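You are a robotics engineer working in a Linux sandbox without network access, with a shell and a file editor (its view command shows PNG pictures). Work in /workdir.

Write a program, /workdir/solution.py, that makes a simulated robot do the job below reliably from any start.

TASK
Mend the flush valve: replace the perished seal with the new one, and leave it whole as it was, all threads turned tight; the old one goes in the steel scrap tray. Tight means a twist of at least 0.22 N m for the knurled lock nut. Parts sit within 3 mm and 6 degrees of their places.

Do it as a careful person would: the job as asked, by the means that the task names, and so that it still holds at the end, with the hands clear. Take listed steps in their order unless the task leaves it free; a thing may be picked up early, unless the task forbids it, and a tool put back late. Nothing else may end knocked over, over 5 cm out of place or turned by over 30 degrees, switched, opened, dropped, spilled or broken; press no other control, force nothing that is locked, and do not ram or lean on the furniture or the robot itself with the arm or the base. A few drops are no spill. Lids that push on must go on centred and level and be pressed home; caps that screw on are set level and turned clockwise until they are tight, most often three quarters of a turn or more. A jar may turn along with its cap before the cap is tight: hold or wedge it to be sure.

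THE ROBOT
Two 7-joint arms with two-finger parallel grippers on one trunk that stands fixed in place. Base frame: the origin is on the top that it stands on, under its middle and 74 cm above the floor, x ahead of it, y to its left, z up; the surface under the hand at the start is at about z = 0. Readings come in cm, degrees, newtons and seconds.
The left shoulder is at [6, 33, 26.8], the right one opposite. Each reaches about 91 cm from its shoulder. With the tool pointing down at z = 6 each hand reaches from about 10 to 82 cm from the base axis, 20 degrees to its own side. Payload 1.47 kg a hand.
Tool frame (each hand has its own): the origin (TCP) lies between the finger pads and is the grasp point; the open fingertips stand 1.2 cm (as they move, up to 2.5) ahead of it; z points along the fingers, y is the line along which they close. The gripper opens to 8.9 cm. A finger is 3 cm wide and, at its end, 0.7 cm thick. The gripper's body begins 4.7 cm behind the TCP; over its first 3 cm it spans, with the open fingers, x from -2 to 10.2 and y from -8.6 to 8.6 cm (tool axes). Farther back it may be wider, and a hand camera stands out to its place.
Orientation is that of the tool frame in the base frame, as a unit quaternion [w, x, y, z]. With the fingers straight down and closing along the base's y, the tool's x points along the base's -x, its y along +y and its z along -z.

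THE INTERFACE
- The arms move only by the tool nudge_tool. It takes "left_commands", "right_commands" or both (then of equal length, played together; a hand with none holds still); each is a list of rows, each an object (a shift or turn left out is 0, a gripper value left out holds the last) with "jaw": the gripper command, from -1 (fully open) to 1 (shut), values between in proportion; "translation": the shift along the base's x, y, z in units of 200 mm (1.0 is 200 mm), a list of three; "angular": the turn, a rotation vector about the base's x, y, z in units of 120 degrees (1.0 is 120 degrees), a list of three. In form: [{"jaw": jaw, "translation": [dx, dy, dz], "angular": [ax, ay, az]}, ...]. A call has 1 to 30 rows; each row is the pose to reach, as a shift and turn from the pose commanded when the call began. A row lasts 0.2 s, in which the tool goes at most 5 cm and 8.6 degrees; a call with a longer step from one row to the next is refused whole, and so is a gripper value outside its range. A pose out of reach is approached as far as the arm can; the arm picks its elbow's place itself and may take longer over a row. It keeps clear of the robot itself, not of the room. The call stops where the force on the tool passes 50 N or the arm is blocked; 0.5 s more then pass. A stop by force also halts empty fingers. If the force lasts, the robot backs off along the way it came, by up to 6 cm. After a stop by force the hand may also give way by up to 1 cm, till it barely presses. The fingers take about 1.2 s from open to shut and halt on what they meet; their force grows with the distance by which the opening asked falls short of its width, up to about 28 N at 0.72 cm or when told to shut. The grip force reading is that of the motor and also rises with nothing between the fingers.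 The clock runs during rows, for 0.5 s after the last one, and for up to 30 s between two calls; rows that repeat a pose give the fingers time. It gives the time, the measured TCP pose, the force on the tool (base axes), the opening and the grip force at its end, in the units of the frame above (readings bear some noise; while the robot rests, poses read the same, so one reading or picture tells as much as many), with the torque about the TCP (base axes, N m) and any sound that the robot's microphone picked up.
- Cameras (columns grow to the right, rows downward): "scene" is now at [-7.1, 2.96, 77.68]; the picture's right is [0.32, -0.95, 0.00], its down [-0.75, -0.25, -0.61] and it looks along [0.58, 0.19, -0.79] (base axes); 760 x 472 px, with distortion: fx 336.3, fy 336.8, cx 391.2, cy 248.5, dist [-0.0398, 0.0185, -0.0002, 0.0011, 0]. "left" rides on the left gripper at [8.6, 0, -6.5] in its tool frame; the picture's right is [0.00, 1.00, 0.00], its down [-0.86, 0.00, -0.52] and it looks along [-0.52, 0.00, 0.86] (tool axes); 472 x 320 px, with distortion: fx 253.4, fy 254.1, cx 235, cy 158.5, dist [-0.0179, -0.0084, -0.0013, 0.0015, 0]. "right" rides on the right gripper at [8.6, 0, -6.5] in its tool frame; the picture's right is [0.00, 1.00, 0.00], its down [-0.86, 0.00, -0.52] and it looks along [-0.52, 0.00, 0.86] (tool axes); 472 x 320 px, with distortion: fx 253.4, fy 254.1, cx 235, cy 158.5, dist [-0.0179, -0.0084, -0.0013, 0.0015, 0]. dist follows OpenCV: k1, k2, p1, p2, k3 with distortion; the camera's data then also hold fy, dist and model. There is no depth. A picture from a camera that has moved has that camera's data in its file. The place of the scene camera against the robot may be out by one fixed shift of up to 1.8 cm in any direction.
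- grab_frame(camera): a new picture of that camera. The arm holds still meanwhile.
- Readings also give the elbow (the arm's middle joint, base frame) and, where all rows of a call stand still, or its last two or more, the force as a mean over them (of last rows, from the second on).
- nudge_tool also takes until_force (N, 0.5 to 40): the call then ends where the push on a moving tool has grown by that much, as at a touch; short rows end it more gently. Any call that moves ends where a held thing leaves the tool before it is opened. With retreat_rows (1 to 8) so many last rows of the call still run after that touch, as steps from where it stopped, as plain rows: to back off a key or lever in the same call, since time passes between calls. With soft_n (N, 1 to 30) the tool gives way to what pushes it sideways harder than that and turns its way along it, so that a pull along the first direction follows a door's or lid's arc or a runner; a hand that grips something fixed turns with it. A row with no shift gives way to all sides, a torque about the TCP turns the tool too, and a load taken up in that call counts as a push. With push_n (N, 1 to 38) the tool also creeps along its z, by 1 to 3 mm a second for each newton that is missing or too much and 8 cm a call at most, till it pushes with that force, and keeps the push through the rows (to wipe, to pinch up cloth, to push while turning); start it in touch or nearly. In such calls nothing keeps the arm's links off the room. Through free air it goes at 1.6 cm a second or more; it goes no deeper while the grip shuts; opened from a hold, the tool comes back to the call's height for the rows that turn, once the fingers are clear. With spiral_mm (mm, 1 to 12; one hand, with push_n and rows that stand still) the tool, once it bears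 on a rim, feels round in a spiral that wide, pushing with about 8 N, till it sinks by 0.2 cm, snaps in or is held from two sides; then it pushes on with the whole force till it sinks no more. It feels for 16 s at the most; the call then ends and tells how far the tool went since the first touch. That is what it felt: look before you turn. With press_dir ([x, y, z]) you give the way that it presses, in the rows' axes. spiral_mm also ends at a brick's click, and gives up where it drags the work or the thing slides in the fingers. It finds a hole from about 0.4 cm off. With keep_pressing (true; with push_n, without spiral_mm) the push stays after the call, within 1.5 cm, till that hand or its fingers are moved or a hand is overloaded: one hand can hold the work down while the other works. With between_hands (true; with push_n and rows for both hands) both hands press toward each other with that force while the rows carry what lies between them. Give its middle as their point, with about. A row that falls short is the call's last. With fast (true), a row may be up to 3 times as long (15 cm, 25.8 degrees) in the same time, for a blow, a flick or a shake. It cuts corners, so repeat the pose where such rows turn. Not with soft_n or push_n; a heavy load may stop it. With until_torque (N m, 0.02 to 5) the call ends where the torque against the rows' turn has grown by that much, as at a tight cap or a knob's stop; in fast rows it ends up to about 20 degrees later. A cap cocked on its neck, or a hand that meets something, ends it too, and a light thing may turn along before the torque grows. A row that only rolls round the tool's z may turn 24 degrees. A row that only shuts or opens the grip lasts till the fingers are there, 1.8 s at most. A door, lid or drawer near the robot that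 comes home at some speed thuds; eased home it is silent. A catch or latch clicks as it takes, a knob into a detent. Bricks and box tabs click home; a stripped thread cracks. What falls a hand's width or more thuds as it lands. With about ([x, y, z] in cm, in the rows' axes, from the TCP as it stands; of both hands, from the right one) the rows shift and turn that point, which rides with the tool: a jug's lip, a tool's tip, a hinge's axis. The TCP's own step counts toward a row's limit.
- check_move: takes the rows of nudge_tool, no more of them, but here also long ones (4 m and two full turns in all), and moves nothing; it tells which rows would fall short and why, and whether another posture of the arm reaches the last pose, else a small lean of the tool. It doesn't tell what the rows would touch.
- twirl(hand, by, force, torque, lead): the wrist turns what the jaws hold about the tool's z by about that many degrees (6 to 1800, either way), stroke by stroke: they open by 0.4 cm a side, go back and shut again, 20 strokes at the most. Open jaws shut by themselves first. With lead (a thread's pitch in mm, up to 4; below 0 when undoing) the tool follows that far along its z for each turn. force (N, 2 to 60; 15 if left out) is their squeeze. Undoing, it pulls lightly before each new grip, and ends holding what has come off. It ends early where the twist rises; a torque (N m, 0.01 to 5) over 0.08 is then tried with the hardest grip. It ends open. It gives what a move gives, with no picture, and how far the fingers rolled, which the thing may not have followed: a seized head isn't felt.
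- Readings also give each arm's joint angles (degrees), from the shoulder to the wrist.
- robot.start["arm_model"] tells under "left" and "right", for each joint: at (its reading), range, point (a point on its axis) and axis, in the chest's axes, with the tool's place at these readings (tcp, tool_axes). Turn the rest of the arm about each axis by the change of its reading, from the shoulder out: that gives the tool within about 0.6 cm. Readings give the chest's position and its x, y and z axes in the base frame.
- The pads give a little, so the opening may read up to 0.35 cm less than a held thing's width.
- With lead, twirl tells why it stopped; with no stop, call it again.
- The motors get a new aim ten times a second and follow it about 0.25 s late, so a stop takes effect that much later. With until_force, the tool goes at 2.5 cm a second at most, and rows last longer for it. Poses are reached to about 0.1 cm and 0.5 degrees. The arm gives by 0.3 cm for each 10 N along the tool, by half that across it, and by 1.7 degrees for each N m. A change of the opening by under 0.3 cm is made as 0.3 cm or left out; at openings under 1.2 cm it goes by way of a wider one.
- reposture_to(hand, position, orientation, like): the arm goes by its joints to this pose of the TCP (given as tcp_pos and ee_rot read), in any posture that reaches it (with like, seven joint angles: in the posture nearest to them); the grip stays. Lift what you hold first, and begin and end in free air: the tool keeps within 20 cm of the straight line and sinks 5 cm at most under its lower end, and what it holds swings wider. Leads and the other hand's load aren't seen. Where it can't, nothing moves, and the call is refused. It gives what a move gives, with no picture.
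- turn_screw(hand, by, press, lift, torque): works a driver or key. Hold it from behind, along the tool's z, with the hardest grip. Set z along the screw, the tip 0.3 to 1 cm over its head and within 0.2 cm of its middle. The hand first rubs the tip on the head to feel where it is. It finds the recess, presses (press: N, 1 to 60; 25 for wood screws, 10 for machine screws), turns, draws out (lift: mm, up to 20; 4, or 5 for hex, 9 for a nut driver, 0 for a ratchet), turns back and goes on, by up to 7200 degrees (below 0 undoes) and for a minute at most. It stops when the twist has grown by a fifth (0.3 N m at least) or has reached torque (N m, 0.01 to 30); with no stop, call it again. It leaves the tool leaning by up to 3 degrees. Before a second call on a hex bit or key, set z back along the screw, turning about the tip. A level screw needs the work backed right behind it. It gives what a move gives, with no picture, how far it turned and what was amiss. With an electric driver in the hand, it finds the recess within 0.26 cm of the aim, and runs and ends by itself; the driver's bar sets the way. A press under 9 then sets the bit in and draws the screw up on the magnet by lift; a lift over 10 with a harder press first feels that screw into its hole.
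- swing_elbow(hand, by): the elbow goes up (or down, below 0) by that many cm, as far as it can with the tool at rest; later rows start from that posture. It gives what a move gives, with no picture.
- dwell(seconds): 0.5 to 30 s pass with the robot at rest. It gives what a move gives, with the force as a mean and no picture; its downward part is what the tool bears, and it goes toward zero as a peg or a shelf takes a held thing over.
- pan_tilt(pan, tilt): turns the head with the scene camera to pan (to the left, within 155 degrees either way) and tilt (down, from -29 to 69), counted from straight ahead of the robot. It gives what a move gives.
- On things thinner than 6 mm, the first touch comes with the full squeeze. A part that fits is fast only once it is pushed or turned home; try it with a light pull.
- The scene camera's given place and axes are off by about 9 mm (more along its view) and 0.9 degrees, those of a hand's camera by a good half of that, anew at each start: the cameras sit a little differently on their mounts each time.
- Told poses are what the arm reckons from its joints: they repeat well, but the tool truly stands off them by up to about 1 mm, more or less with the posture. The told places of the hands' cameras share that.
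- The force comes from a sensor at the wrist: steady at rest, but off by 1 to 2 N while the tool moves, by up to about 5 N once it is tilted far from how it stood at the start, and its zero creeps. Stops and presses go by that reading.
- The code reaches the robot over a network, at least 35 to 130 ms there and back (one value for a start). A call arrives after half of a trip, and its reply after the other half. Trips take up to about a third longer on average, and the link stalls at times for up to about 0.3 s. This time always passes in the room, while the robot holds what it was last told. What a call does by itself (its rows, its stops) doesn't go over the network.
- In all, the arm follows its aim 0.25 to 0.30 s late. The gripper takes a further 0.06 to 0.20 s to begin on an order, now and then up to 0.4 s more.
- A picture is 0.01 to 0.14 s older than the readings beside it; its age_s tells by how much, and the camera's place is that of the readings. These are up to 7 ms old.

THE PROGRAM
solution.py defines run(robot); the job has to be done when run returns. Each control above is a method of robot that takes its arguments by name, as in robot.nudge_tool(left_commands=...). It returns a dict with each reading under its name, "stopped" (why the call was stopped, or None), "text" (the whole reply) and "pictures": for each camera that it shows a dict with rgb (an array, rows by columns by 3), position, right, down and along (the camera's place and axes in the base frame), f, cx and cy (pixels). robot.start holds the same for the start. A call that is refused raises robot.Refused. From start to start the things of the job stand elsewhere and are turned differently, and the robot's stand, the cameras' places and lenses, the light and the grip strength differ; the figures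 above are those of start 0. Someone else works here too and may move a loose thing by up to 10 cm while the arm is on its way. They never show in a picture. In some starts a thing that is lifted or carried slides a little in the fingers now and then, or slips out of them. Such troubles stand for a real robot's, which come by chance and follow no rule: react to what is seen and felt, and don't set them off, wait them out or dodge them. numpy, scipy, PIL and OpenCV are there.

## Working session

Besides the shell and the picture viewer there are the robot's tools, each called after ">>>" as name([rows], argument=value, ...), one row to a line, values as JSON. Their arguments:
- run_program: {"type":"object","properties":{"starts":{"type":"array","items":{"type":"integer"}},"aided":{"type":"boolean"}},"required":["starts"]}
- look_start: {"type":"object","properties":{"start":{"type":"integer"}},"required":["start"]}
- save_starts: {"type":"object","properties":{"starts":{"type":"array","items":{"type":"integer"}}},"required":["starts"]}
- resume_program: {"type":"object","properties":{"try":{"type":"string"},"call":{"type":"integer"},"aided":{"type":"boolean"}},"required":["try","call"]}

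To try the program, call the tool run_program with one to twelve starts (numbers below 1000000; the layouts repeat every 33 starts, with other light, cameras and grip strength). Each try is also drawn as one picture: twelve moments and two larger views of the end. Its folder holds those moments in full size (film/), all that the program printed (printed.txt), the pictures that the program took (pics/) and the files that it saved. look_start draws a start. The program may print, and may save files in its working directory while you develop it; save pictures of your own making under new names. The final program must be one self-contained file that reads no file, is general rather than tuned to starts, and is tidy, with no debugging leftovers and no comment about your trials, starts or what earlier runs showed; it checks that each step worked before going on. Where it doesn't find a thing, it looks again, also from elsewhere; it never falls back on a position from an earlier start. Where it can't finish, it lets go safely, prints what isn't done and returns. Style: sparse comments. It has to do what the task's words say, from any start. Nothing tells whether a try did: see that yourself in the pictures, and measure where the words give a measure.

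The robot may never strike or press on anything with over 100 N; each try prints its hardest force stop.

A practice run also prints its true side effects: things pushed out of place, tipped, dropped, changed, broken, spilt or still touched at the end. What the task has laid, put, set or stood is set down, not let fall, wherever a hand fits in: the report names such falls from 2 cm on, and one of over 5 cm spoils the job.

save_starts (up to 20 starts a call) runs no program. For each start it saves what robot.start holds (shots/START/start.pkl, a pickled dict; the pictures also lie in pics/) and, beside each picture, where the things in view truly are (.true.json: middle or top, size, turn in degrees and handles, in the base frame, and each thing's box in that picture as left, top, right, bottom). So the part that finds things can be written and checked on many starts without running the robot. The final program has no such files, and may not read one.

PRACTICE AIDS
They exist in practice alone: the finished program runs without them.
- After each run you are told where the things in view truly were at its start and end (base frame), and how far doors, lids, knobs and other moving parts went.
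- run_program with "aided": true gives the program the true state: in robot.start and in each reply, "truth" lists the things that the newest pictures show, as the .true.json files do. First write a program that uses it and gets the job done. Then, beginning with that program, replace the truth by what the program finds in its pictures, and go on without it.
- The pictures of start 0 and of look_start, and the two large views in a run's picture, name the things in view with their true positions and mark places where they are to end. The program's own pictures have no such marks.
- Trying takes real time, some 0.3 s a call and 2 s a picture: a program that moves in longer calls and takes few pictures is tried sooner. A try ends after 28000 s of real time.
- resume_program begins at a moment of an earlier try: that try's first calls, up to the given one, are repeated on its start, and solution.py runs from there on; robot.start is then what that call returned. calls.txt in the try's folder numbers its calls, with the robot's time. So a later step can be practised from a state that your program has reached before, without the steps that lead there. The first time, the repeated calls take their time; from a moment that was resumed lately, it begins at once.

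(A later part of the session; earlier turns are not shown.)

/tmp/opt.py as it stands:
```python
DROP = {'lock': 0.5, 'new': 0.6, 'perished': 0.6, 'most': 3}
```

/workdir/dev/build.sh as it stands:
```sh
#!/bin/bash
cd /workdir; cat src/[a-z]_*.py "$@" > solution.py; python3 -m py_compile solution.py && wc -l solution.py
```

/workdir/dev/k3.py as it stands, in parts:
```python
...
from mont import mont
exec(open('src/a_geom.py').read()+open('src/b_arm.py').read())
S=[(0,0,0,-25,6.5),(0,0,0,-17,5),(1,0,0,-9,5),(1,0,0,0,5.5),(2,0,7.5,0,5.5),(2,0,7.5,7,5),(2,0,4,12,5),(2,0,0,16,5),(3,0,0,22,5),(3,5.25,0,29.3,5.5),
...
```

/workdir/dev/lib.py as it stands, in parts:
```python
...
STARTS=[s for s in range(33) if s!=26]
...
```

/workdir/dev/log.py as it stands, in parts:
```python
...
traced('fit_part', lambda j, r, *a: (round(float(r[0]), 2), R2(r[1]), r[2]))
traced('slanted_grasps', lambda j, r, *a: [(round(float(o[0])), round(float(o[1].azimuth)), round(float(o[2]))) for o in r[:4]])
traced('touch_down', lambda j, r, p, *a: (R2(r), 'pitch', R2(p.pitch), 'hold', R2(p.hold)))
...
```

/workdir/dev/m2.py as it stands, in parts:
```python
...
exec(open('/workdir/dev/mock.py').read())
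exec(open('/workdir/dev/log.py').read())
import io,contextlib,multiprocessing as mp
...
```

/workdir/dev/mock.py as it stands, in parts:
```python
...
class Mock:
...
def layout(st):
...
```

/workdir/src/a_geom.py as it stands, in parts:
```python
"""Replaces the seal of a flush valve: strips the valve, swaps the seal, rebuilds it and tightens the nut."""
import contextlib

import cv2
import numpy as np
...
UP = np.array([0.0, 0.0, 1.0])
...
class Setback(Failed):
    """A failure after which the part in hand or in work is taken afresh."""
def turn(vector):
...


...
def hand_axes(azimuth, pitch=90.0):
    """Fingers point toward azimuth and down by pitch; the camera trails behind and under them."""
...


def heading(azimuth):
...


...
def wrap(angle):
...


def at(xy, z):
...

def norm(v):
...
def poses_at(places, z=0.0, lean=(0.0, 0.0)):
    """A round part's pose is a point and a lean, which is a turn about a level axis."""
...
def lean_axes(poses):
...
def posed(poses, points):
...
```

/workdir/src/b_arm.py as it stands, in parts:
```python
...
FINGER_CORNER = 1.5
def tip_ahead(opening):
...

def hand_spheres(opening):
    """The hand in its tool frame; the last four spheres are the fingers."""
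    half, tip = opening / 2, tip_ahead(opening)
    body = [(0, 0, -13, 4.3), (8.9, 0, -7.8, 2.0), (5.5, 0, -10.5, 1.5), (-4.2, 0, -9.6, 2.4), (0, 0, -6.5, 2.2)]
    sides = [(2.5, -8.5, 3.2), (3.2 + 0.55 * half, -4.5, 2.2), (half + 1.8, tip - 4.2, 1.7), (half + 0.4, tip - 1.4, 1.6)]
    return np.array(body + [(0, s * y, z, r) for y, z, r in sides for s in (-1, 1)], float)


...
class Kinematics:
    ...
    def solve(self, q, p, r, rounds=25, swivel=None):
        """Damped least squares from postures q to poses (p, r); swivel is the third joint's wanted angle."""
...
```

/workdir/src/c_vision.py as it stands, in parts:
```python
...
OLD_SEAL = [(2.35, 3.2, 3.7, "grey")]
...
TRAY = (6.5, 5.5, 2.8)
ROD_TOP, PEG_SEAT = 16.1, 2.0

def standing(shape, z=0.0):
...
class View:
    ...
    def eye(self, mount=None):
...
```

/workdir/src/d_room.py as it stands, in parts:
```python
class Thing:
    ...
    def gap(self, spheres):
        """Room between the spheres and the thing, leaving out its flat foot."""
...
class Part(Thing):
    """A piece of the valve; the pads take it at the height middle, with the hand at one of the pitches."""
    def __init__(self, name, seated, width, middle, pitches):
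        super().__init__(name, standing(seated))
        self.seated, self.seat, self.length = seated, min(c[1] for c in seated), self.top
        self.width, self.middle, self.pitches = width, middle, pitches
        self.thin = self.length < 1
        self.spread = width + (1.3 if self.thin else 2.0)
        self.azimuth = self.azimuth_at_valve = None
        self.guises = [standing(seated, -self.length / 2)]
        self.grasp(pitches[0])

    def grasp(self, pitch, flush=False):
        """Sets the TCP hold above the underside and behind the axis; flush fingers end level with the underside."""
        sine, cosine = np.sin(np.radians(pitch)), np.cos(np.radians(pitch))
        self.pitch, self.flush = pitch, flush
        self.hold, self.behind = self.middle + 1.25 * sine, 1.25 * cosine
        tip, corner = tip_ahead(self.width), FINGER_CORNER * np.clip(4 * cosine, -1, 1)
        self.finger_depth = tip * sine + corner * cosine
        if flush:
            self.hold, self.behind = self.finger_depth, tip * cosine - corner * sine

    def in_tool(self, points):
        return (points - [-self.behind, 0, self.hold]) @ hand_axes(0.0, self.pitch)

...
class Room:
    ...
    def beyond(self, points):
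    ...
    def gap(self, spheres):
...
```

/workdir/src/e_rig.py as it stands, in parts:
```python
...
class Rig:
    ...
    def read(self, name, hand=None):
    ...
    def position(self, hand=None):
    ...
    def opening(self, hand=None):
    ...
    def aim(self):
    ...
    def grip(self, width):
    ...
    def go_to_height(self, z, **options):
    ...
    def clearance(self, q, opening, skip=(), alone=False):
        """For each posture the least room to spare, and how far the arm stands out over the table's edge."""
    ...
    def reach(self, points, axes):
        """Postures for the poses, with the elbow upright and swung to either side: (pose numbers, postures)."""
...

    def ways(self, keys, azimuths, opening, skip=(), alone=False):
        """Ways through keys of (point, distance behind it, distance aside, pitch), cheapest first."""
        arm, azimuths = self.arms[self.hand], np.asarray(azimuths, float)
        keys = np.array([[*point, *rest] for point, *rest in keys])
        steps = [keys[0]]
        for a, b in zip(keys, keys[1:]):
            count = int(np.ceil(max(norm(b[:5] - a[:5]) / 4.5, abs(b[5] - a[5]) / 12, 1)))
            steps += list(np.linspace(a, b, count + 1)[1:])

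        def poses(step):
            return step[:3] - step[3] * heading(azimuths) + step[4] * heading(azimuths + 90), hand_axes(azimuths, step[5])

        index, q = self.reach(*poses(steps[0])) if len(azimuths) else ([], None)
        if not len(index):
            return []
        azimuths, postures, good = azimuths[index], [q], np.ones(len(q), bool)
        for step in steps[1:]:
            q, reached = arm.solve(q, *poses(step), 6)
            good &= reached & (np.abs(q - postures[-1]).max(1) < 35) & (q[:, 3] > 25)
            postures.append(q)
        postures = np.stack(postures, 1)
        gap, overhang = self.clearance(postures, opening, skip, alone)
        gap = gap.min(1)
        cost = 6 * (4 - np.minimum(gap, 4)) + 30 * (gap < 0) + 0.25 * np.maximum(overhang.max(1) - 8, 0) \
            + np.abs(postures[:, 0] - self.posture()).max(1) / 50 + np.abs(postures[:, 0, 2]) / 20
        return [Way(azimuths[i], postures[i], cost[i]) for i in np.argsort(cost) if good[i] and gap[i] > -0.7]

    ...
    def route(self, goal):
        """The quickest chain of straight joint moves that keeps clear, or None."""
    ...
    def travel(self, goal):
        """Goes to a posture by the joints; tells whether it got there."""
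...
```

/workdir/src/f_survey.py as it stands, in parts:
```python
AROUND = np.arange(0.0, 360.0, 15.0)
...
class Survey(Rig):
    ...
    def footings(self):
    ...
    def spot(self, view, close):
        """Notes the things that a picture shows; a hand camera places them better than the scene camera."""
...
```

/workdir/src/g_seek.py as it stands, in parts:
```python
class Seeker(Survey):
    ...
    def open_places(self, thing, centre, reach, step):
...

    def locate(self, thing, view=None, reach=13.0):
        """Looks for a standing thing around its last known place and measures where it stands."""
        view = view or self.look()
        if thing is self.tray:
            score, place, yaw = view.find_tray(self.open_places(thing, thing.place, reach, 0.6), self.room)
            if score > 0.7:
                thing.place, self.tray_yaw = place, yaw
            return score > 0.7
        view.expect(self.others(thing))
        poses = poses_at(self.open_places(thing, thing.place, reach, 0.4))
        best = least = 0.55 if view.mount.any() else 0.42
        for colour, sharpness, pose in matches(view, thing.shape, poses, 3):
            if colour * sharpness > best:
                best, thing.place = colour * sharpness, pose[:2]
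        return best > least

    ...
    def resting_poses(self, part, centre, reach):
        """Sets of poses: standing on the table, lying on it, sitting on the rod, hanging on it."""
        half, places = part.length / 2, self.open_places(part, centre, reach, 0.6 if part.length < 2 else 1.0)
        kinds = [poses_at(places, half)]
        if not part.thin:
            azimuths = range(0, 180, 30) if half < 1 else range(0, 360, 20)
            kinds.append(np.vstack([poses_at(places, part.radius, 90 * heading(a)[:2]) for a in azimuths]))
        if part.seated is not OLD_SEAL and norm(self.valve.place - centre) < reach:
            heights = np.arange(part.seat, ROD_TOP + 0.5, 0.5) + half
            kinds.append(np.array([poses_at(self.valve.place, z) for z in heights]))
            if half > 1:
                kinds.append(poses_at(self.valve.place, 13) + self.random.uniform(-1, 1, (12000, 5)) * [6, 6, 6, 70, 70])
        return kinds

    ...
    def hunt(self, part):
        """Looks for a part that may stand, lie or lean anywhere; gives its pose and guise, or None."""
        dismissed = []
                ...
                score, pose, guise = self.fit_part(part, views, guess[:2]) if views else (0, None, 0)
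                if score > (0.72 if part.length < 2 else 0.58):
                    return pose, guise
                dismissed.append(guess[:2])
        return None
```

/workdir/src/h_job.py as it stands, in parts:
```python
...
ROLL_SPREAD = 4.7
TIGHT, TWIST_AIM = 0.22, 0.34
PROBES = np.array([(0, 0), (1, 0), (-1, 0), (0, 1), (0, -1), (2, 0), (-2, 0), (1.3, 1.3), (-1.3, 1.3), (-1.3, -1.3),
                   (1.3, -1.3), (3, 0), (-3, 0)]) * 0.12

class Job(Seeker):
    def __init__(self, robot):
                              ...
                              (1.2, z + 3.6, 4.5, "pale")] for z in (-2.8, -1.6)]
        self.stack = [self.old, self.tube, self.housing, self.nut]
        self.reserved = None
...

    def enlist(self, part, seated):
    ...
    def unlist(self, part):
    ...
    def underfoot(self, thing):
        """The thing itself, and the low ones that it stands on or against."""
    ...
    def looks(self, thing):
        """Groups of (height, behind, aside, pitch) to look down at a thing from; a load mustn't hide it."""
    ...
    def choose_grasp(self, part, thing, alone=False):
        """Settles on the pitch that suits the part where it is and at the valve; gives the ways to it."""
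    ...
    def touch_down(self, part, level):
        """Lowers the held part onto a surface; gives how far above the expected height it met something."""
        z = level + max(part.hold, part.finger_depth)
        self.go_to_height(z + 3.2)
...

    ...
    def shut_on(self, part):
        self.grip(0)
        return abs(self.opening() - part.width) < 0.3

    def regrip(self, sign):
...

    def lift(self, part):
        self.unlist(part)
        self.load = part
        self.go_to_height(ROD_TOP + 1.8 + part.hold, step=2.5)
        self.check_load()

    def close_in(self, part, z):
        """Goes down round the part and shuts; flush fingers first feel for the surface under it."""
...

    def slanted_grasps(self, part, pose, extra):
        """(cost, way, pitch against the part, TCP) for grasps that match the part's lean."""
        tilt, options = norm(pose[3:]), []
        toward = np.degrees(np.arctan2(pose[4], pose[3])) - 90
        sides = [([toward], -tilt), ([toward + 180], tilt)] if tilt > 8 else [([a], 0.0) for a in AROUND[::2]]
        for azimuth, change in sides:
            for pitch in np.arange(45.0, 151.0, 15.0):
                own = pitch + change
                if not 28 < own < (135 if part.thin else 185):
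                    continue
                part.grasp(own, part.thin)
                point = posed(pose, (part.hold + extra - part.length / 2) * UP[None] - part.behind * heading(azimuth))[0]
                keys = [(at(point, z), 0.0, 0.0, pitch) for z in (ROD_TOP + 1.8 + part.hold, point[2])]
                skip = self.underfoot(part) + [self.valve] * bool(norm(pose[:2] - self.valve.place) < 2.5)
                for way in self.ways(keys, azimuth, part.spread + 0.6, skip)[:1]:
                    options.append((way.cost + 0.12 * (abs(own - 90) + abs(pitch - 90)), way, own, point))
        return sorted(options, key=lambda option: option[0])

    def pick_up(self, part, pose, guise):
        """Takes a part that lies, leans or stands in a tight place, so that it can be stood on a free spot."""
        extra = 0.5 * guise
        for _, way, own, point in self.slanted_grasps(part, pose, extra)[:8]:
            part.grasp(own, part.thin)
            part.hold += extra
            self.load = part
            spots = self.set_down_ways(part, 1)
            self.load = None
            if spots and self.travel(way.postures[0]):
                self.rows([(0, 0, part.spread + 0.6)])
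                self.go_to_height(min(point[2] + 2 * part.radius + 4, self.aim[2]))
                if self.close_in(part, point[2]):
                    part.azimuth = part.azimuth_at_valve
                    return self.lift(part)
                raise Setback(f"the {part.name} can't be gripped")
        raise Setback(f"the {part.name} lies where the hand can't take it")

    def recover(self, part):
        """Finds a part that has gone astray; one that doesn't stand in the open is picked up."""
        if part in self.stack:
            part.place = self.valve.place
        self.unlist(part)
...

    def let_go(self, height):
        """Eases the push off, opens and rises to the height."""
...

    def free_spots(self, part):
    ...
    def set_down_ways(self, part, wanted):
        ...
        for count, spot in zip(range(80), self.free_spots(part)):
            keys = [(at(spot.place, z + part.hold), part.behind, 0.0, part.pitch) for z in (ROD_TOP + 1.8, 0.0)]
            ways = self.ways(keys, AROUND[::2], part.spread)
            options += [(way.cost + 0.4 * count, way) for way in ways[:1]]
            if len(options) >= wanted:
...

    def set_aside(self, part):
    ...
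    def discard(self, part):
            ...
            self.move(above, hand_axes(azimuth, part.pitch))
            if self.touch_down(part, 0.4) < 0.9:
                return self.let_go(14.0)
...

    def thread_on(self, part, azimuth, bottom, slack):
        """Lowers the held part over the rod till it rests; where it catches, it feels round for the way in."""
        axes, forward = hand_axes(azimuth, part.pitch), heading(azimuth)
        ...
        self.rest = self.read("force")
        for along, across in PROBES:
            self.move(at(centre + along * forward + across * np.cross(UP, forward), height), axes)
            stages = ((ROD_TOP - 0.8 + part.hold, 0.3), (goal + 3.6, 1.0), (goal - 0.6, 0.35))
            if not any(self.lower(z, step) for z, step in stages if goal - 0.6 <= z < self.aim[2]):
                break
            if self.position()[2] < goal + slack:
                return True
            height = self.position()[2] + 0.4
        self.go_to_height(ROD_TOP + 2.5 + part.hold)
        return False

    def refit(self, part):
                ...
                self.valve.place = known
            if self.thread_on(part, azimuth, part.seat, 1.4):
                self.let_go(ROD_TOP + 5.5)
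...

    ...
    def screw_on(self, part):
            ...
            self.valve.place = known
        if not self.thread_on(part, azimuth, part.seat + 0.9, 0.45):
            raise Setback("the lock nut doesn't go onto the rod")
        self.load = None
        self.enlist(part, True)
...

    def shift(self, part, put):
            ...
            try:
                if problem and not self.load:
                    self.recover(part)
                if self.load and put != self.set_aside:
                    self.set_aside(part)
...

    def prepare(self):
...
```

View /tmp/false.png

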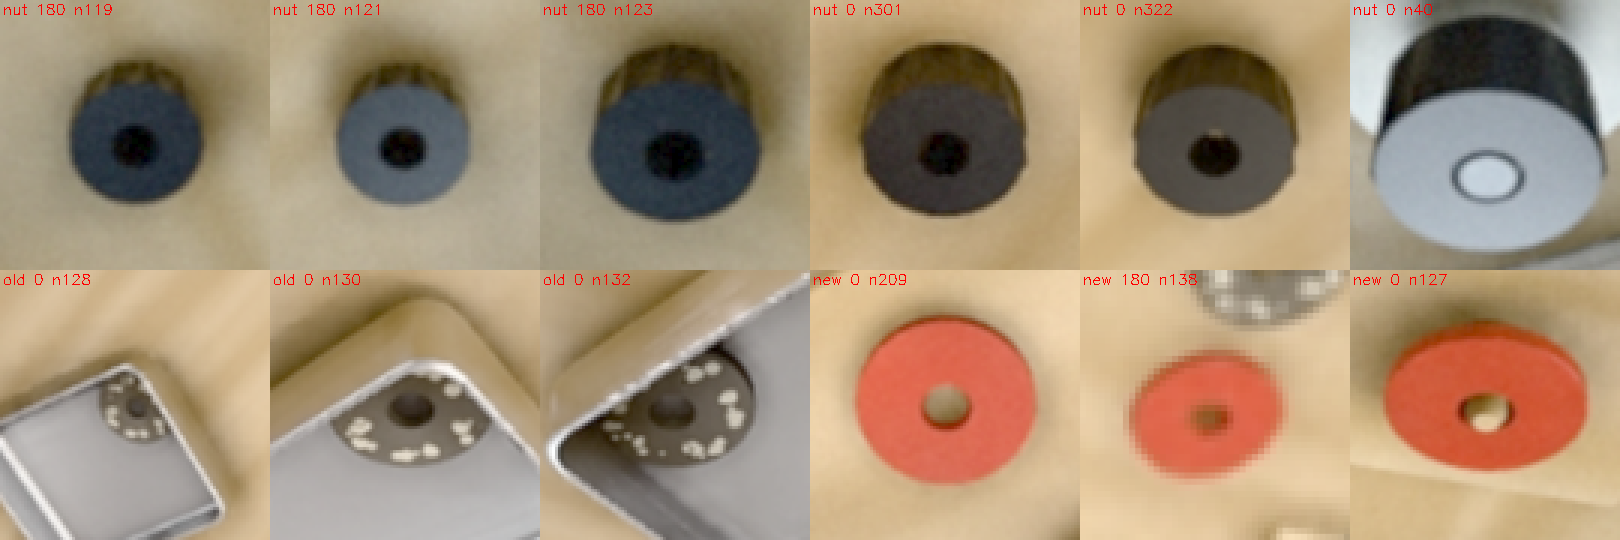

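```bash
cd /workdir && python3 - <<'EOF'
p='src/h_job.py'; s=open(p).read()
def rep(a,b):
    global s
    assert s.count(a)==1,(s.count(a),a)
    s=s.replace(a,b)
rep('''        return abs(self.opening() - part.width) < 0.3
''','''        return -(0.5 if part.flush else 0.3) < self.opening() - part.width < 0.3
''')
a=s.index('    def slanted_grasps'); b=s.index('    def let_go')
s=s[:a]+'''    def slanted_grasps(self, part, pose, extra):
        """(cost, way, TCP, grasp) for grasps that match the part's lean; a grasp is (pitch, hold, behind)."""
        tilt, options = norm(pose[3:]), []
        toward = np.degrees(np.arctan2(pose[4], pose[3])) - 90
        sides = [(toward, -tilt), (toward + 180, tilt)] if tilt > 8 else [(a, 0.0) for a in AROUND[::2]]
        skip = self.underfoot(part) + [self.valve] * bool(norm(pose[:2] - self.valve.place) < 2.5)
        for azimuth, change in sides:
            for pitch in (50.0, 65.0, 78.0, 90.0, 102.0, 115.0, 128.0, 140.0, 150.0):
                own, forward = pitch + change, heading(azimuth)
                if not 45 < own < (135 if part.thin else 185):
                    continue
                part.grasp(own, part.thin)
                point = posed(pose, (part.hold + extra - part.length / 2) * UP[None] - part.behind * forward)[0]
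                point[2] = max(point[2], finger_depth(part.width, pitch) + 0.15 * (not part.thin))
                local = (point - pose[:3]) @ lean_axes(pose)
                keys = [(at(point, z), 0.0, 0.0, pitch) for z in (point[2] + 16.0, point[2])]
                for way in self.ways(keys, [azimuth], part.spread + 0.6, skip)[:1]:
                    cost = way.cost + 0.12 * (abs(own - 90) + abs(pitch - 90))
                    options.append((cost, way, point, (own, local[2] + part.length / 2, -local @ forward)))
        return options

    def pick_up(self, part, poses, extra=0.0):
        """Takes a part that lies, leans or stands in a tight place, so that it can be stood on a free spot."""
        options = [option for pose in poses for option in self.slanted_grasps(part, pose, extra)]
        for _, way, point, grasp in sorted(options, key=lambda option: option[0])[:10]:
            part.pitch, part.hold, part.behind = grasp
            self.load = part
            spots = self.set_down_ways(part, 1)
            self.load = None
            if spots and self.travel(way.postures[0]):
                self.grip(part.spread + 0.6)
                self.go_to_height(point[2] + 2 * part.radius + 4)
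                if self.close_in(part, point[2]):
                    part.azimuth = part.azimuth_at_valve
                    return self.lift(part, point[2] + 16.0)
                raise Setback(f"the {part.name} can't be gripped")
        raise Setback(f"the {part.name} lies where the hand can't take it")

    def recover(self, part):
        """Finds a part that has gone astray and makes it ready to be taken; tells whether it needs taking."""
        if part in self.stack:
            part.place = self.valve.place
        self.unlist(part)
        if self.opening() < part.spread - 0.3:
            self.grip(part.spread)
        self.go_to_height(max(self.aim[2], 30.0))
        self.grip(8.9)
        pose, guise = self.hunt(part)
        if pose is None:
            # What shows nowhere on the table has most likely slid back down the rod.
            self.enlist(part, True)
            return True
        if part is self.old and self.in_tray(pose):
            return False
        if part.length < 2 and lean_axes(pose)[:, 2] @ (UP + 0.8 * part.facing) < 0:
            pose[3:] *= 1 - 180 / norm(pose[3:])
        part.place, part.azimuth = pose[:2], None
        tilt, bottom = norm(pose[3:]), pose[2] - part.length / 2
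        on_rod = norm(pose[:2] - self.valve.place) < 1.2 and tilt < 15
        levels = [0.0, PEG_SEAT] if part is self.spare else [0.0]
        part.shape = standing(part.seated, next((z for z in levels if abs(bottom - z) < 0.35), bottom))
        if on_rod and (abs(bottom - part.seat) < 0.8 or part is self.nut):
            self.enlist(part, True)
        elif tilt < 8 and not on_rod and self.choose_grasp(part, part):
            part.just_found = True
            self.enlist(part, False)
        else:
            self.pick_up(part, [pose], 0.5 * guise)
        return True

    def stand_on_rim(self, nut):
        """Gives the held nut the first half of a turn over, and notes which way its lower face then looks."""
        self.set_aside(nut)
        self.unlist(nut)
        wheel = Part(nut.name, [(nut.radius, 0.0, nut.width, None)], nut.width, 1.8, (50.0,))
        wheel.place = nut.place
        self.pick_up(wheel, [poses_at(nut.place, nut.length / 2, 90 * heading(a)[:2]) for a in AROUND[::2]])
        self.set_aside(wheel)
        self.unlist(wheel)
        nut.place, nut.facing = wheel.place, heading(wheel.azimuth) * np.sign(90 - wheel.pitch)

'''+s[b:]
rep('''    def lift(self, part):
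        self.unlist(part)
        self.load = part
        self.go_to_height(ROD_TOP + 1.8 + part.hold, step=2.5)
''','''    def lift(self, part, height=None):
        self.unlist(part)
        self.load = part
        self.go_to_height(height or ROD_TOP + 1.8 + part.hold, step=2.5)
''')
rep('''        z = level + max(part.hold, part.finger_depth)''','''        z = level + max(part.hold, finger_depth(part.width, part.pitch))''')
rep('''        """Lowers the held part over the rod till it rests; where it catches, it feels round for the way in."""''',
'''        """Lowers the held part over the rod, feeling round where it catches: "rests", "caught" or "sinks"."""''')
rep('''        for along, across in PROBES:
''','''        outcome = "caught"
        for along, across in PROBES:
''')
rep('''< self.aim[2]):
                break
            if self.position()[2] < goal + slack:
                return True
''','''< self.aim[2]):
                outcome = "sinks"
                break
            if self.position()[2] < goal + slack:
                return "rests"
''')
rep('''        self.go_to_height(ROD_TOP + 2.5 + part.hold)
        return False
''','''        self.go_to_height(ROD_TOP + 2.5 + part.hold)
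        return outcome
''')
rep('''part.seat, 1.4):''','''part.seat, 1.4) == "rests":''')
rep('''        if not self.thread_on(part, azimuth, part.seat + 0.9, 0.45):
            raise Setback("the lock nut doesn't go onto the rod")
''','''        outcome = self.thread_on(part, azimuth, part.seat + 0.9, 0.45)
        if outcome == "sinks":
            self.stand_on_rim(part)
            raise Setback("the thread doesn't take the lock nut this way up")
        if outcome == "caught":
            raise Setback("the lock nut doesn't go onto the rod")
''')
rep('''                if problem and not self.load:
                    self.recover(part)
''','''                if problem and not self.load and not self.recover(part):
                    return None
''')
rep('''            keys = [(at(spot.place, z + part.hold), part.behind, 0.0, part.pitch) for z in (ROD_TOP + 1.8, 0.0)]
''','''            lowest = max(part.hold, finger_depth(part.width, part.pitch))
            keys = [(at(spot.place, z), part.behind, 0.0, part.pitch) for z in (ROD_TOP + 1.8 + part.hold, lowest)]
''')
open(p,'w').write(s)

p='src/d_room.py'; s=open(p).read()
a=s.index('        sine, cosine = np.sin(np.radians(pitch))'); b=s.index('    def in_tool')
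s=s[:a]+'''        sine, cosine = np.sin(np.radians(pitch)), np.cos(np.radians(pitch))
        self.pitch, self.flush = pitch, flush
        self.hold, self.behind = self.middle + 1.25 * sine, 1.25 * cosine
        if flush:
            self.hold = finger_depth(self.width, pitch)
            self.behind = tip_ahead(self.width) * cosine - FINGER_CORNER * np.clip(4 * cosine, -1, 1) * sine

'''+s[b:]
rep('''        self.azimuth = self.azimuth_at_valve = None
''','''        self.azimuth = self.azimuth_at_valve = None
        self.facing = np.zeros(3)
''')
open(p,'w').write(s)

p='src/b_arm.py'; s=open(p).read()
rep('''def hand_spheres(''','''def finger_depth(opening, pitch):
    return tip_ahead(opening) * np.sin(np.radians(pitch)) + FINGER_CORNER * abs(np.cos(np.radians(pitch)))


def hand_spheres(''')
open(p,'w').write(s)

p='src/g_seek.py'; s=open(p).read()
rep('''    def locate(self''','''    def in_tray(self, poses):
        return (np.abs((poses[..., :2] - self.tray.place) @ turn(self.tray_yaw * UP)[:2, :2]) < TRAY[:2]).all(-1)

    def locate(self''')
rep('''        if part.seated is not OLD_SEAL and''','''        for poses in kinds:
            poses[:, 2] += TRAY_FLOOR * self.in_tray(poses) + BOARD_TOP * (norm(poses[:, :2] - self.board.place) < 5.8)
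        if part.seated is not OLD_SEAL and''')
rep('''                if score > (0.72 if part.length < 2 else 0.58):
                    return pose, guise
                dismissed.append(guess[:2])
        return None
''','''                # The tray's walls hide much of what has fallen into it.
                boxed = score and self.in_tray(pose) and norm(part.place - self.tray.place) < 16
                if score > (0.45 if boxed else 0.72 if part.length < 2 else 0.58):
                    return pose, guise
                dismissed.append(guess[:2])
        return None, 0
''')
rep('gives its pose and guise, or None.','gives its pose, or None, and its guise.')
open(p,'w').write(s)
p='src/c_vision.py'; s=open(p).read()
rep("ROD_TOP, PEG_SEAT = 16.1, 2.0","ROD_TOP, PEG_SEAT, BOARD_TOP, TRAY_FLOOR = 16.1, 2.0, 0.8, 0.4")
open(p,'w').write(s)
p='src/h_job.py'; s=open(p).read()
rep("self.touch_down(part, 0.4)","self.touch_down(part, TRAY_FLOOR)")
open(p,'w').write(s)
p='dev/log.py'; s=open(p).read()
rep("[(round(float(o[0])), round(float(o[1].azimuth)), round(float(o[2]))) for o in r[:4]]","[(round(float(o[0])), round(float(o[1].azimuth)), round(float(o[3][0]))) for o in sorted(r, key=lambda o: o[0])[:4]]")
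open(p,'w').write(s)
EOF
cat > dev/m3.py <<'EOF'
"""how often can a fallen part be taken and stood up (planning only)"""
import os; os.environ['OMP_NUM_THREADS']=os.environ['OPENBLAS_NUM_THREADS']='1'
exec(open('/workdir/dev/mock.py').read())
import multiprocessing as mp
def plan(j,part,poses):
    options=[o for pose in poses for o in j.slanted_grasps(part,pose,0.)]
    for _,way,point,grasp in sorted(options,key=lambda o:o[0])[:10]:
        part.pitch,part.hold,part.behind=grasp; j.load=part; spots=j.set_down_ways(part,1); j.load=None
        if spots and j.route(way.postures[0]) is not None:
            keep=j.state[j.hand+'_joint angles']; j.state[j.hand+'_joint angles']=way.postures[0]; j.load=part
            ok=any(j.route(w.postures[0]) is not None for w in j.set_down_ways(part,8)); j.load=None; j.state[j.hand+'_joint angles']=keep
            return '%d'%grasp[0] if ok else 'R'
    return 'S' if options else 'G'
def one(st):
    m=Mock(st,*layout(st)); j=Job(m); j.prepare(); j.go_to_height(30.); rng=np.random.default_rng(st); out=f'{st}:'
    for name,part in (('rim',j.nut),('flat',j.nut),('hous',j.housing),('tube',j.tube),('seal',j.old)):
        j.unlist(part); out+=f' {name}'; t0=time.time()
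        places=j.open_places(part,j.valve.place,22,1.); size=np.hypot(part.radius,part.length/2)*.7
        for t in j.things: places=places[norm(places-t.place)>t.radius+size]
        for t in j.footings(): places=places[norm(places-t[:2])>t[3]+size]
        places=places[j.room.gap(np.c_[places,np.full(len(places),1.),np.full(len(places),size)])>0]; places=places[j.room.beyond(places)<-2]
        for k in range(6):
            part.place=p=places[rng.choice(len(places),p=(w:=np.exp(-norm(places-j.valve.place)/7))/w.sum())]
            pose=poses_at(p,part.length/2) if name in('seal','flat') else poses_at(p,part.radius,90*heading(rng.uniform(0,360))[:2])
            out+=' '+('ok' if name in('seal','flat') and (setattr(part,'shape',standing(part.seated)) or j.choose_grasp(part,part)) else plan(j,part,[pose]))
        out+=f' ({time.time()-t0:.0f}s)'
    return out
if __name__=='__main__':
    with mp.Pool(2) as p:
        for r in p.imap(one,[int(a) for a in sys.argv[1:]] or STARTS): print(r,flush=True)
EOF
timeout 560 python3 dev/m3.py 0 4 1 11 2 17
```

```text
0: rim 155 S G G 140 G (7s) flat 65 ok 50 ok 65 ok (4s) hous G G 180 180 180 180 (1s) tube 180 180 180 180 180 180 (2s) seal ok ok ok ok ok ok (1s)
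4: rim G 155 155 140 G G (7s) flat 65 ok ok 78 65 65 (7s) hous 140 G 180 155 G G (1s) tube 180 G 180 168 G 155 (3s) seal ok ok ok G G ok (4s)
1: rim G G S G 155 G (5s) flat 65 128 65 65 ok 50 (7s) hous 168 G 155 G G 168 (1s) tube G G 155 168 168 168 (2s) seal 102 ok ok ok ok ok (2s)
11: rim S 155 G G 140 G (14s) flat ok 78 140 ok ok ok (2s) hous 155 168 50 180 G 180 (1s) tube 155 G 180 180 155 G (1s) seal ok ok ok ok ok ok (0s)
2: rim S G S 155 S S (11s) flat ok ok ok ok ok ok (0s) hous 59 G 180 180 G 180 (1s) tube 180 180 168 180 180 180 (2s) seal ok ok ok ok ok ok (0s)
17: rim 155 155 G G S G (14s) flat 65 ok 50 65 ok 65 (6s) hous 155 G 168 G 180 G (1s) tube G 180 180 168 180 180 (2s) seal ok ok ok 115 ok ok (1s)
```

```bash
cd /workdir && cat > /tmp/t.py <<'EOF'
exec(open('/workdir/dev/m3.py').read().split("if __name__")[0])
st=0
m=Mock(st,*layout(st)); j=Job(m); j.prepare(); j.go_to_height(30.); rng=np.random.default_rng(st); print(j.valve.place)
part=j.nut; j.unlist(part)
for p,a in (([60,22],0),([60,22],90),([38,14],45),([40,33],135)):
  for az in (a,a+180):
    for pitch in (50,140):
        print('--',p,az,pitch); z=finger_depth(3.3,pitch)+.15
        why(j,[(at(p,z+16),0.,0.,pitch),(at(p,z),0.,0.,pitch)],[az],5.9)
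EOF
python3 /tmp/t.py | cut -c1-200
```

```text
[48.2 24.7]
-- [60, 22] 0 50
0.0 True [   7.    3.    0.  134.  -58.    5. -117.] [   8.   22.   -1.  122. -126.    5.  -48.] {'valve': -3.6}
0.0 True [  41.    4.  -34.  135.  -53.    3. -121.] [ 67.  46. -68. 132. -58. -33. -93.] {'valve': -3.6}
0.0 True [ -27.    4.   34.  133.  -64.    7. -113.] [ -20.   24.   29.  125. -119.   14.  -63.] {'valve': -3.6}
-- [60, 22] 0 140Traceback (most recent call last):
  File "/tmp/t.py", line 9, in <module>
    why(j,[(at(p,z+16),0.,0.,pitch),(at(p,z),0.,0.,pitch)],[az],5.9)
    ~~~^^^^^^^^^^^^^^^^^^^^^^^^^^^^^^^^^^^^^^^^^^^^^^^^^^^^^^^^^^^^^
  File "<string>", line 44, in why
  File "<string>", line 178, in solve
    return umr_maximum(a, axis, None, out, keepdims, initial, where)
ValueError: zero-size array to reduction operation maximum which has no identity
```

```bash
cd /workdir && cat > /tmp/t.py <<'EOF'
exec(open('/workdir/dev/m3.py').read().split("if __name__")[0])
st=0
m=Mock(st,*layout(st)); j=Job(m); j.prepare(); j.go_to_height(30.); rng=np.random.default_rng(st); arm=j.arms['left']; print(arm.low,arm.high)
A=np.arange(0,360,30.)
for pitch,z in ((50,3),(140,3),(140,19),(180,10),(180,26)):
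    print('pitch',pitch,z)
    for x in (30,40,50,60,70):
        p=np.array([x,25.,z]); idx,q=j.reach(np.tile(p,(12,1)),hand_axes(A,pitch)); j.things=[]
        gap=j.clearance(q,5.)[0] if len(q) else np.zeros(0); s1=''.join('#' if (gap[idx==i]>0).any() else '+' if (idx==i).any() else '.' for i in range(12)); s2=''
        for a in A:
            q0=rng.uniform([-60,-30,-80,40,-170,-100,-170],[60,70,80,150,170,100,170],(60,7)); q,ok=arm.solve(q0,np.tile(p,(60,1)),np.tile(hand_axes(a,pitch),(60,1,1)),40); q[:,6]=wrap(q[:,6]); q=q[ok]
            s2+='.' if not len(q) else '#' if (j.clearance(q,5.)[0]>0).any() else '+'
        print('  ',x,s1,s2)
EOF
python3 /tmp/t.py | cut -c1-200
```

```text
[-175. -116. -175.   -3. -175.  -95. -175.] [175. 118. 175. 181. 175. 178. 175.]
pitch 50 3
   30 +#########+. +#########++
   40 ############ ############
   50 ############ ############
   60 ############ ############
   70 ####.....### ####.....###
pitch 140 3
   30 ###++..##### ###++++#####
   40 ###+######## ###+########
   50 ###+######## ###+########
   60 .##+#######. .##+#######.
   70 ...+######.. ...+######..
pitch 140 19
   30 ####+..####+ #####++#####
   40 ############ ############
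   50 ############ ############
   60 ..#########. ..#########.
   70 ...#######.. ...#######..
pitch 180 10
   30 ##+++..++++# ##+++++#+++#
   40 ##+++##+++## ##+++##+++##
   50 .+++++.#++#. .++++###++#.
   60 ..+++#+#++.. ..+++###++..
   70 ...++#+##... ...++####...
pitch 180 26
   30 ##+++..#+++# ##+++.+#+++#
   40 ##+++..##+## ##+++++##+##
   50 .++++###++#. .++++###++#.
   60 ..+++###++.. ..+++###++..
   70 ...++####... ...++####...
```

```bash
cd /workdir && python3 - <<'EOF'
p='src/h_job.py'; s=open(p).read()
def rep(a,b):
    global s
    assert s.count(a)==1,(s.count(a),a)
    s=s.replace(a,b)
a=s.index('    def slanted_grasps'); b=s.index('    def pick_up')
s=s[:a]+'''    def slanted_grasps(self, part, pose, extra):
        """(cost, way, TCP, grasp) for grasps that match the part's lean; a grasp is (pitch, hold, behind)."""
        tilt, upright, options = norm(pose[3:]), lean_axes(pose), []
        toward = np.degrees(np.arctan2(pose[4], pose[3])) - 90
        sides = [(toward, -tilt), (toward + 180, tilt)] if tilt > 8 else [(a, 0.0) for a in AROUND[::2]]
        banks = (0.0, -20.0, 20.0) if tilt > 50 and part.length > 4 else (0.0,)
        skip = self.underfoot(part) + [self.valve] * bool(norm(pose[:2] - self.valve.place) < 2.5)
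        spread = part.spread + 0.6
        for (azimuth, change), pitch, bank in itertools.product(sides, SLANTS, banks):
            own, forward, spin = pitch + change, heading(azimuth), turn(bank * upright[:, 2])
            part.grasp(own, part.thin)
            body = hand_spheres(part.width)[:-4]
            if own > 185 or part.hold + (body[:, :3] @ hand_axes(0.0, own)[2] - body[:, 3]).min() < 0:
                continue
            point = pose[:3] + spin @ upright @ ((part.hold + extra - part.length / 2) * UP - part.behind * forward)
            lowest = finger_depth(part.width, pitch) + spread / 2 * np.sin(np.radians(abs(bank))) - 0.02 * abs(bank)
            point[2] = max(point[2], lowest + 0.15 * (not part.thin))
            local = (point - pose[:3]) @ spin @ upright
            keys = [(at(point, z), 0.0, 0.0, pitch) for z in (point[2] + 16.0, point[2])]
            for way in self.ways(keys, [azimuth], spread, skip, spin=spin)[:1]:
                cost = way.cost + 0.12 * (abs(own - 90) + abs(pitch - 90)) + 0.5 * abs(bank)
                options.append((cost, way, point, (own, local[2] + part.length / 2, -local @ forward)))
        return options

'''+s[b:]
rep('''TIGHT, TWIST_AIM = 0.22, 0.34
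''','''TIGHT, TWIST_AIM = 0.22, 0.34
SLANTS = (30.0, 40.0, 50.0, 65.0, 78.0, 90.0, 102.0, 115.0, 128.0, 140.0, 150.0)
''')
rep('''        self.stack = [self.old''','''        self.nut_on_rim = Part("lock nut", [(1.67, 0.0, 3.3, None)], 3.3, 1.8, (50.0,))
        self.stack = [self.old''')
rep('''        wheel = Part(nut.name, [(nut.radius, 0.0, nut.width, None)], nut.width, 1.8, (50.0,))
''','''        wheel = self.nut_on_rim
''')
rep('''            ways = self.ways(keys, AROUND[::2], part.spread)
''','''            if part is self.nut_on_rim:
                keys.append((at(spot.place, lowest + 0.3), 0.0, 0.0, 190.0 - part.pitch))
            ways = self.ways(keys, AROUND[::2], part.spread)
''')
open(p,'w').write(s)
p='src/a_geom.py'; s=open(p).read()
rep("import contextlib\n","import contextlib\nimport itertools\n")
open(p,'w').write(s)
p='src/e_rig.py'; s=open(p).read()
rep("def ways(self, keys, azimuths, opening, skip=(), alone=False):","def ways(self, keys, azimuths, opening, skip=(), alone=False, spin=np.eye(3)):")
rep('''            return step[:3] - step[3] * heading(azimuths) + step[4] * heading(azimuths + 90), hand_axes(azimuths, step[5])
''','''            points = step[:3] - step[3] * heading(azimuths) + step[4] * heading(azimuths + 90)
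            return points, spin @ hand_axes(azimuths, step[5])
''')
open(p,'w').write(s)
p='dev/m3.py'; s=open(p).read()
rep("    return out\n","""    w=j.nut_on_rim; w.place=next(j.free_spots(j.nut)).place; out+=' flip '+plan(j,w,[poses_at(w.place,.8,90*heading(a)[:2]) for a in AROUND[::2]])
    return out
""")
open(p,'w').write(s)
EOF
timeout 560 python3 dev/m3.py 0 4 1 11 2 17
```

```text
0: rim G G G G 140 G (1s) flat 65 ok 50 ok 65 ok (5s) hous 12 180 12 180 180 180 (4s) tube 168 180 180 180 180 25 (4s) seal ok ok ok ok ok ok (0s) flip 50
4: rim G 140 G 140 G G (1s) flat 65 ok ok 78 65 65 (8s) hous 12 180 180 155 180 G (4s) tube 180 G 180 168 G 155 (4s) seal ok ok ok G G ok (4s) flip 140
1: rim G G G G 140 G (1s) flat 65 128 65 65 ok 50 (10s) hous 180 12 155 G G 168 (4s) tube G G 155 168 168 168 (3s) seal 102 ok ok ok ok ok (2s) flip 140
11: rim G G G G 140 G (1s) flat ok 78 140 ok ok ok (4s) hous 25 168 38 180 180 180 (5s) tube 25 G 180 180 155 G (4s) seal ok ok ok ok ok ok (1s) flip 50
2: rim G G G G G G (0s) flat ok ok ok ok ok ok (0s) hous 59 180 180 180 12 180 (5s) tube 180 180 168 180 180 180 (5s) seal ok ok ok ok ok ok (0s) flip 60
17: rim G G G G G G (0s) flat 65 ok 50 65 ok 65 (7s) hous 155 168 12 180 12 G (4s) tube G 180 25 168 180 180 (4s) seal ok ok ok 115 ok ok (2s) flip 140
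```

```bash
cd /workdir && python3 - <<'EOF'
p='src/h_job.py'; s=open(p).read()
def rep(a,b):
    global s
    assert s.count(a)==1,(s.count(a),a)
    s=s.replace(a,b)
rep('''        if part.length < 2 and lean_axes(pose)[:, 2] @ (UP + 0.8 * part.facing) < 0:
            pose[3:] *= 1 - 180 / norm(pose[3:])
''','''        poses = [pose]
        if part.length < 2 and pose[3:].any():
            # Both faces of a flat part look alike.
            poses.append(poses_at(pose, pose[2], pose[3:] * (1 - 180 / norm(pose[3:]))))
            poses = [p for p in poses if lean_axes(p)[:, 2] @ (UP + 0.8 * part.facing) > -0.3]
            pose = poses[0]
''')
rep("self.pick_up(part, [pose], 0.5 * guise)","self.pick_up(part, poses, 0.5 * guise)")
open(p,'w').write(s)
p='dev/m3.py'; s=open(p).read()
rep("else plan(j,part,[pose]))","else plan(j,part,[pose]+[pose*[1,1,1,-1,-1]]*(name=='rim')))")
open(p,'w').write(s)
EOF
sed -i "s/(('rim',j.nut),('flat',j.nut),('hous',j.housing),('tube',j.tube),('seal',j.old))/[x for x in (('rim',j.nut),('flat',j.nut),('hous',j.housing),('tube',j.tube),('seal',j.old)) if x[0] in os.environ.get('K','rim flat hous tube seal')]/" dev/m3.py; K=rim timeout 560 python3 dev/m3.py 0 4 1 11 2 17
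echo "DROP = {'lock': 0.5, 'housing': 0.6, 'overflow': 0.6, 'most': 3}" > /tmp/opt.py; dev/build.sh dev/log.py /tmp/opt.py; python3 dev/m2.py 0
```

```text
0: rim G 140 G G 140 G (2s) flip 50
4: rim G 140 G 140 G G (1s) flip 140
1: rim G G 140 G 140 G (1s) flip 50
11: rim G 60 G G 140 G (2s) flip 50
2: rim 50 G G G 140 50 (1s) flip 50
17: rim G G G G 140 G (1s) flip 140
2043 solution.py
0 OK l calls 254 sim 374.1 real 24 {'table': (0.1, 98), 'edge': (-4.4, 8)}
```

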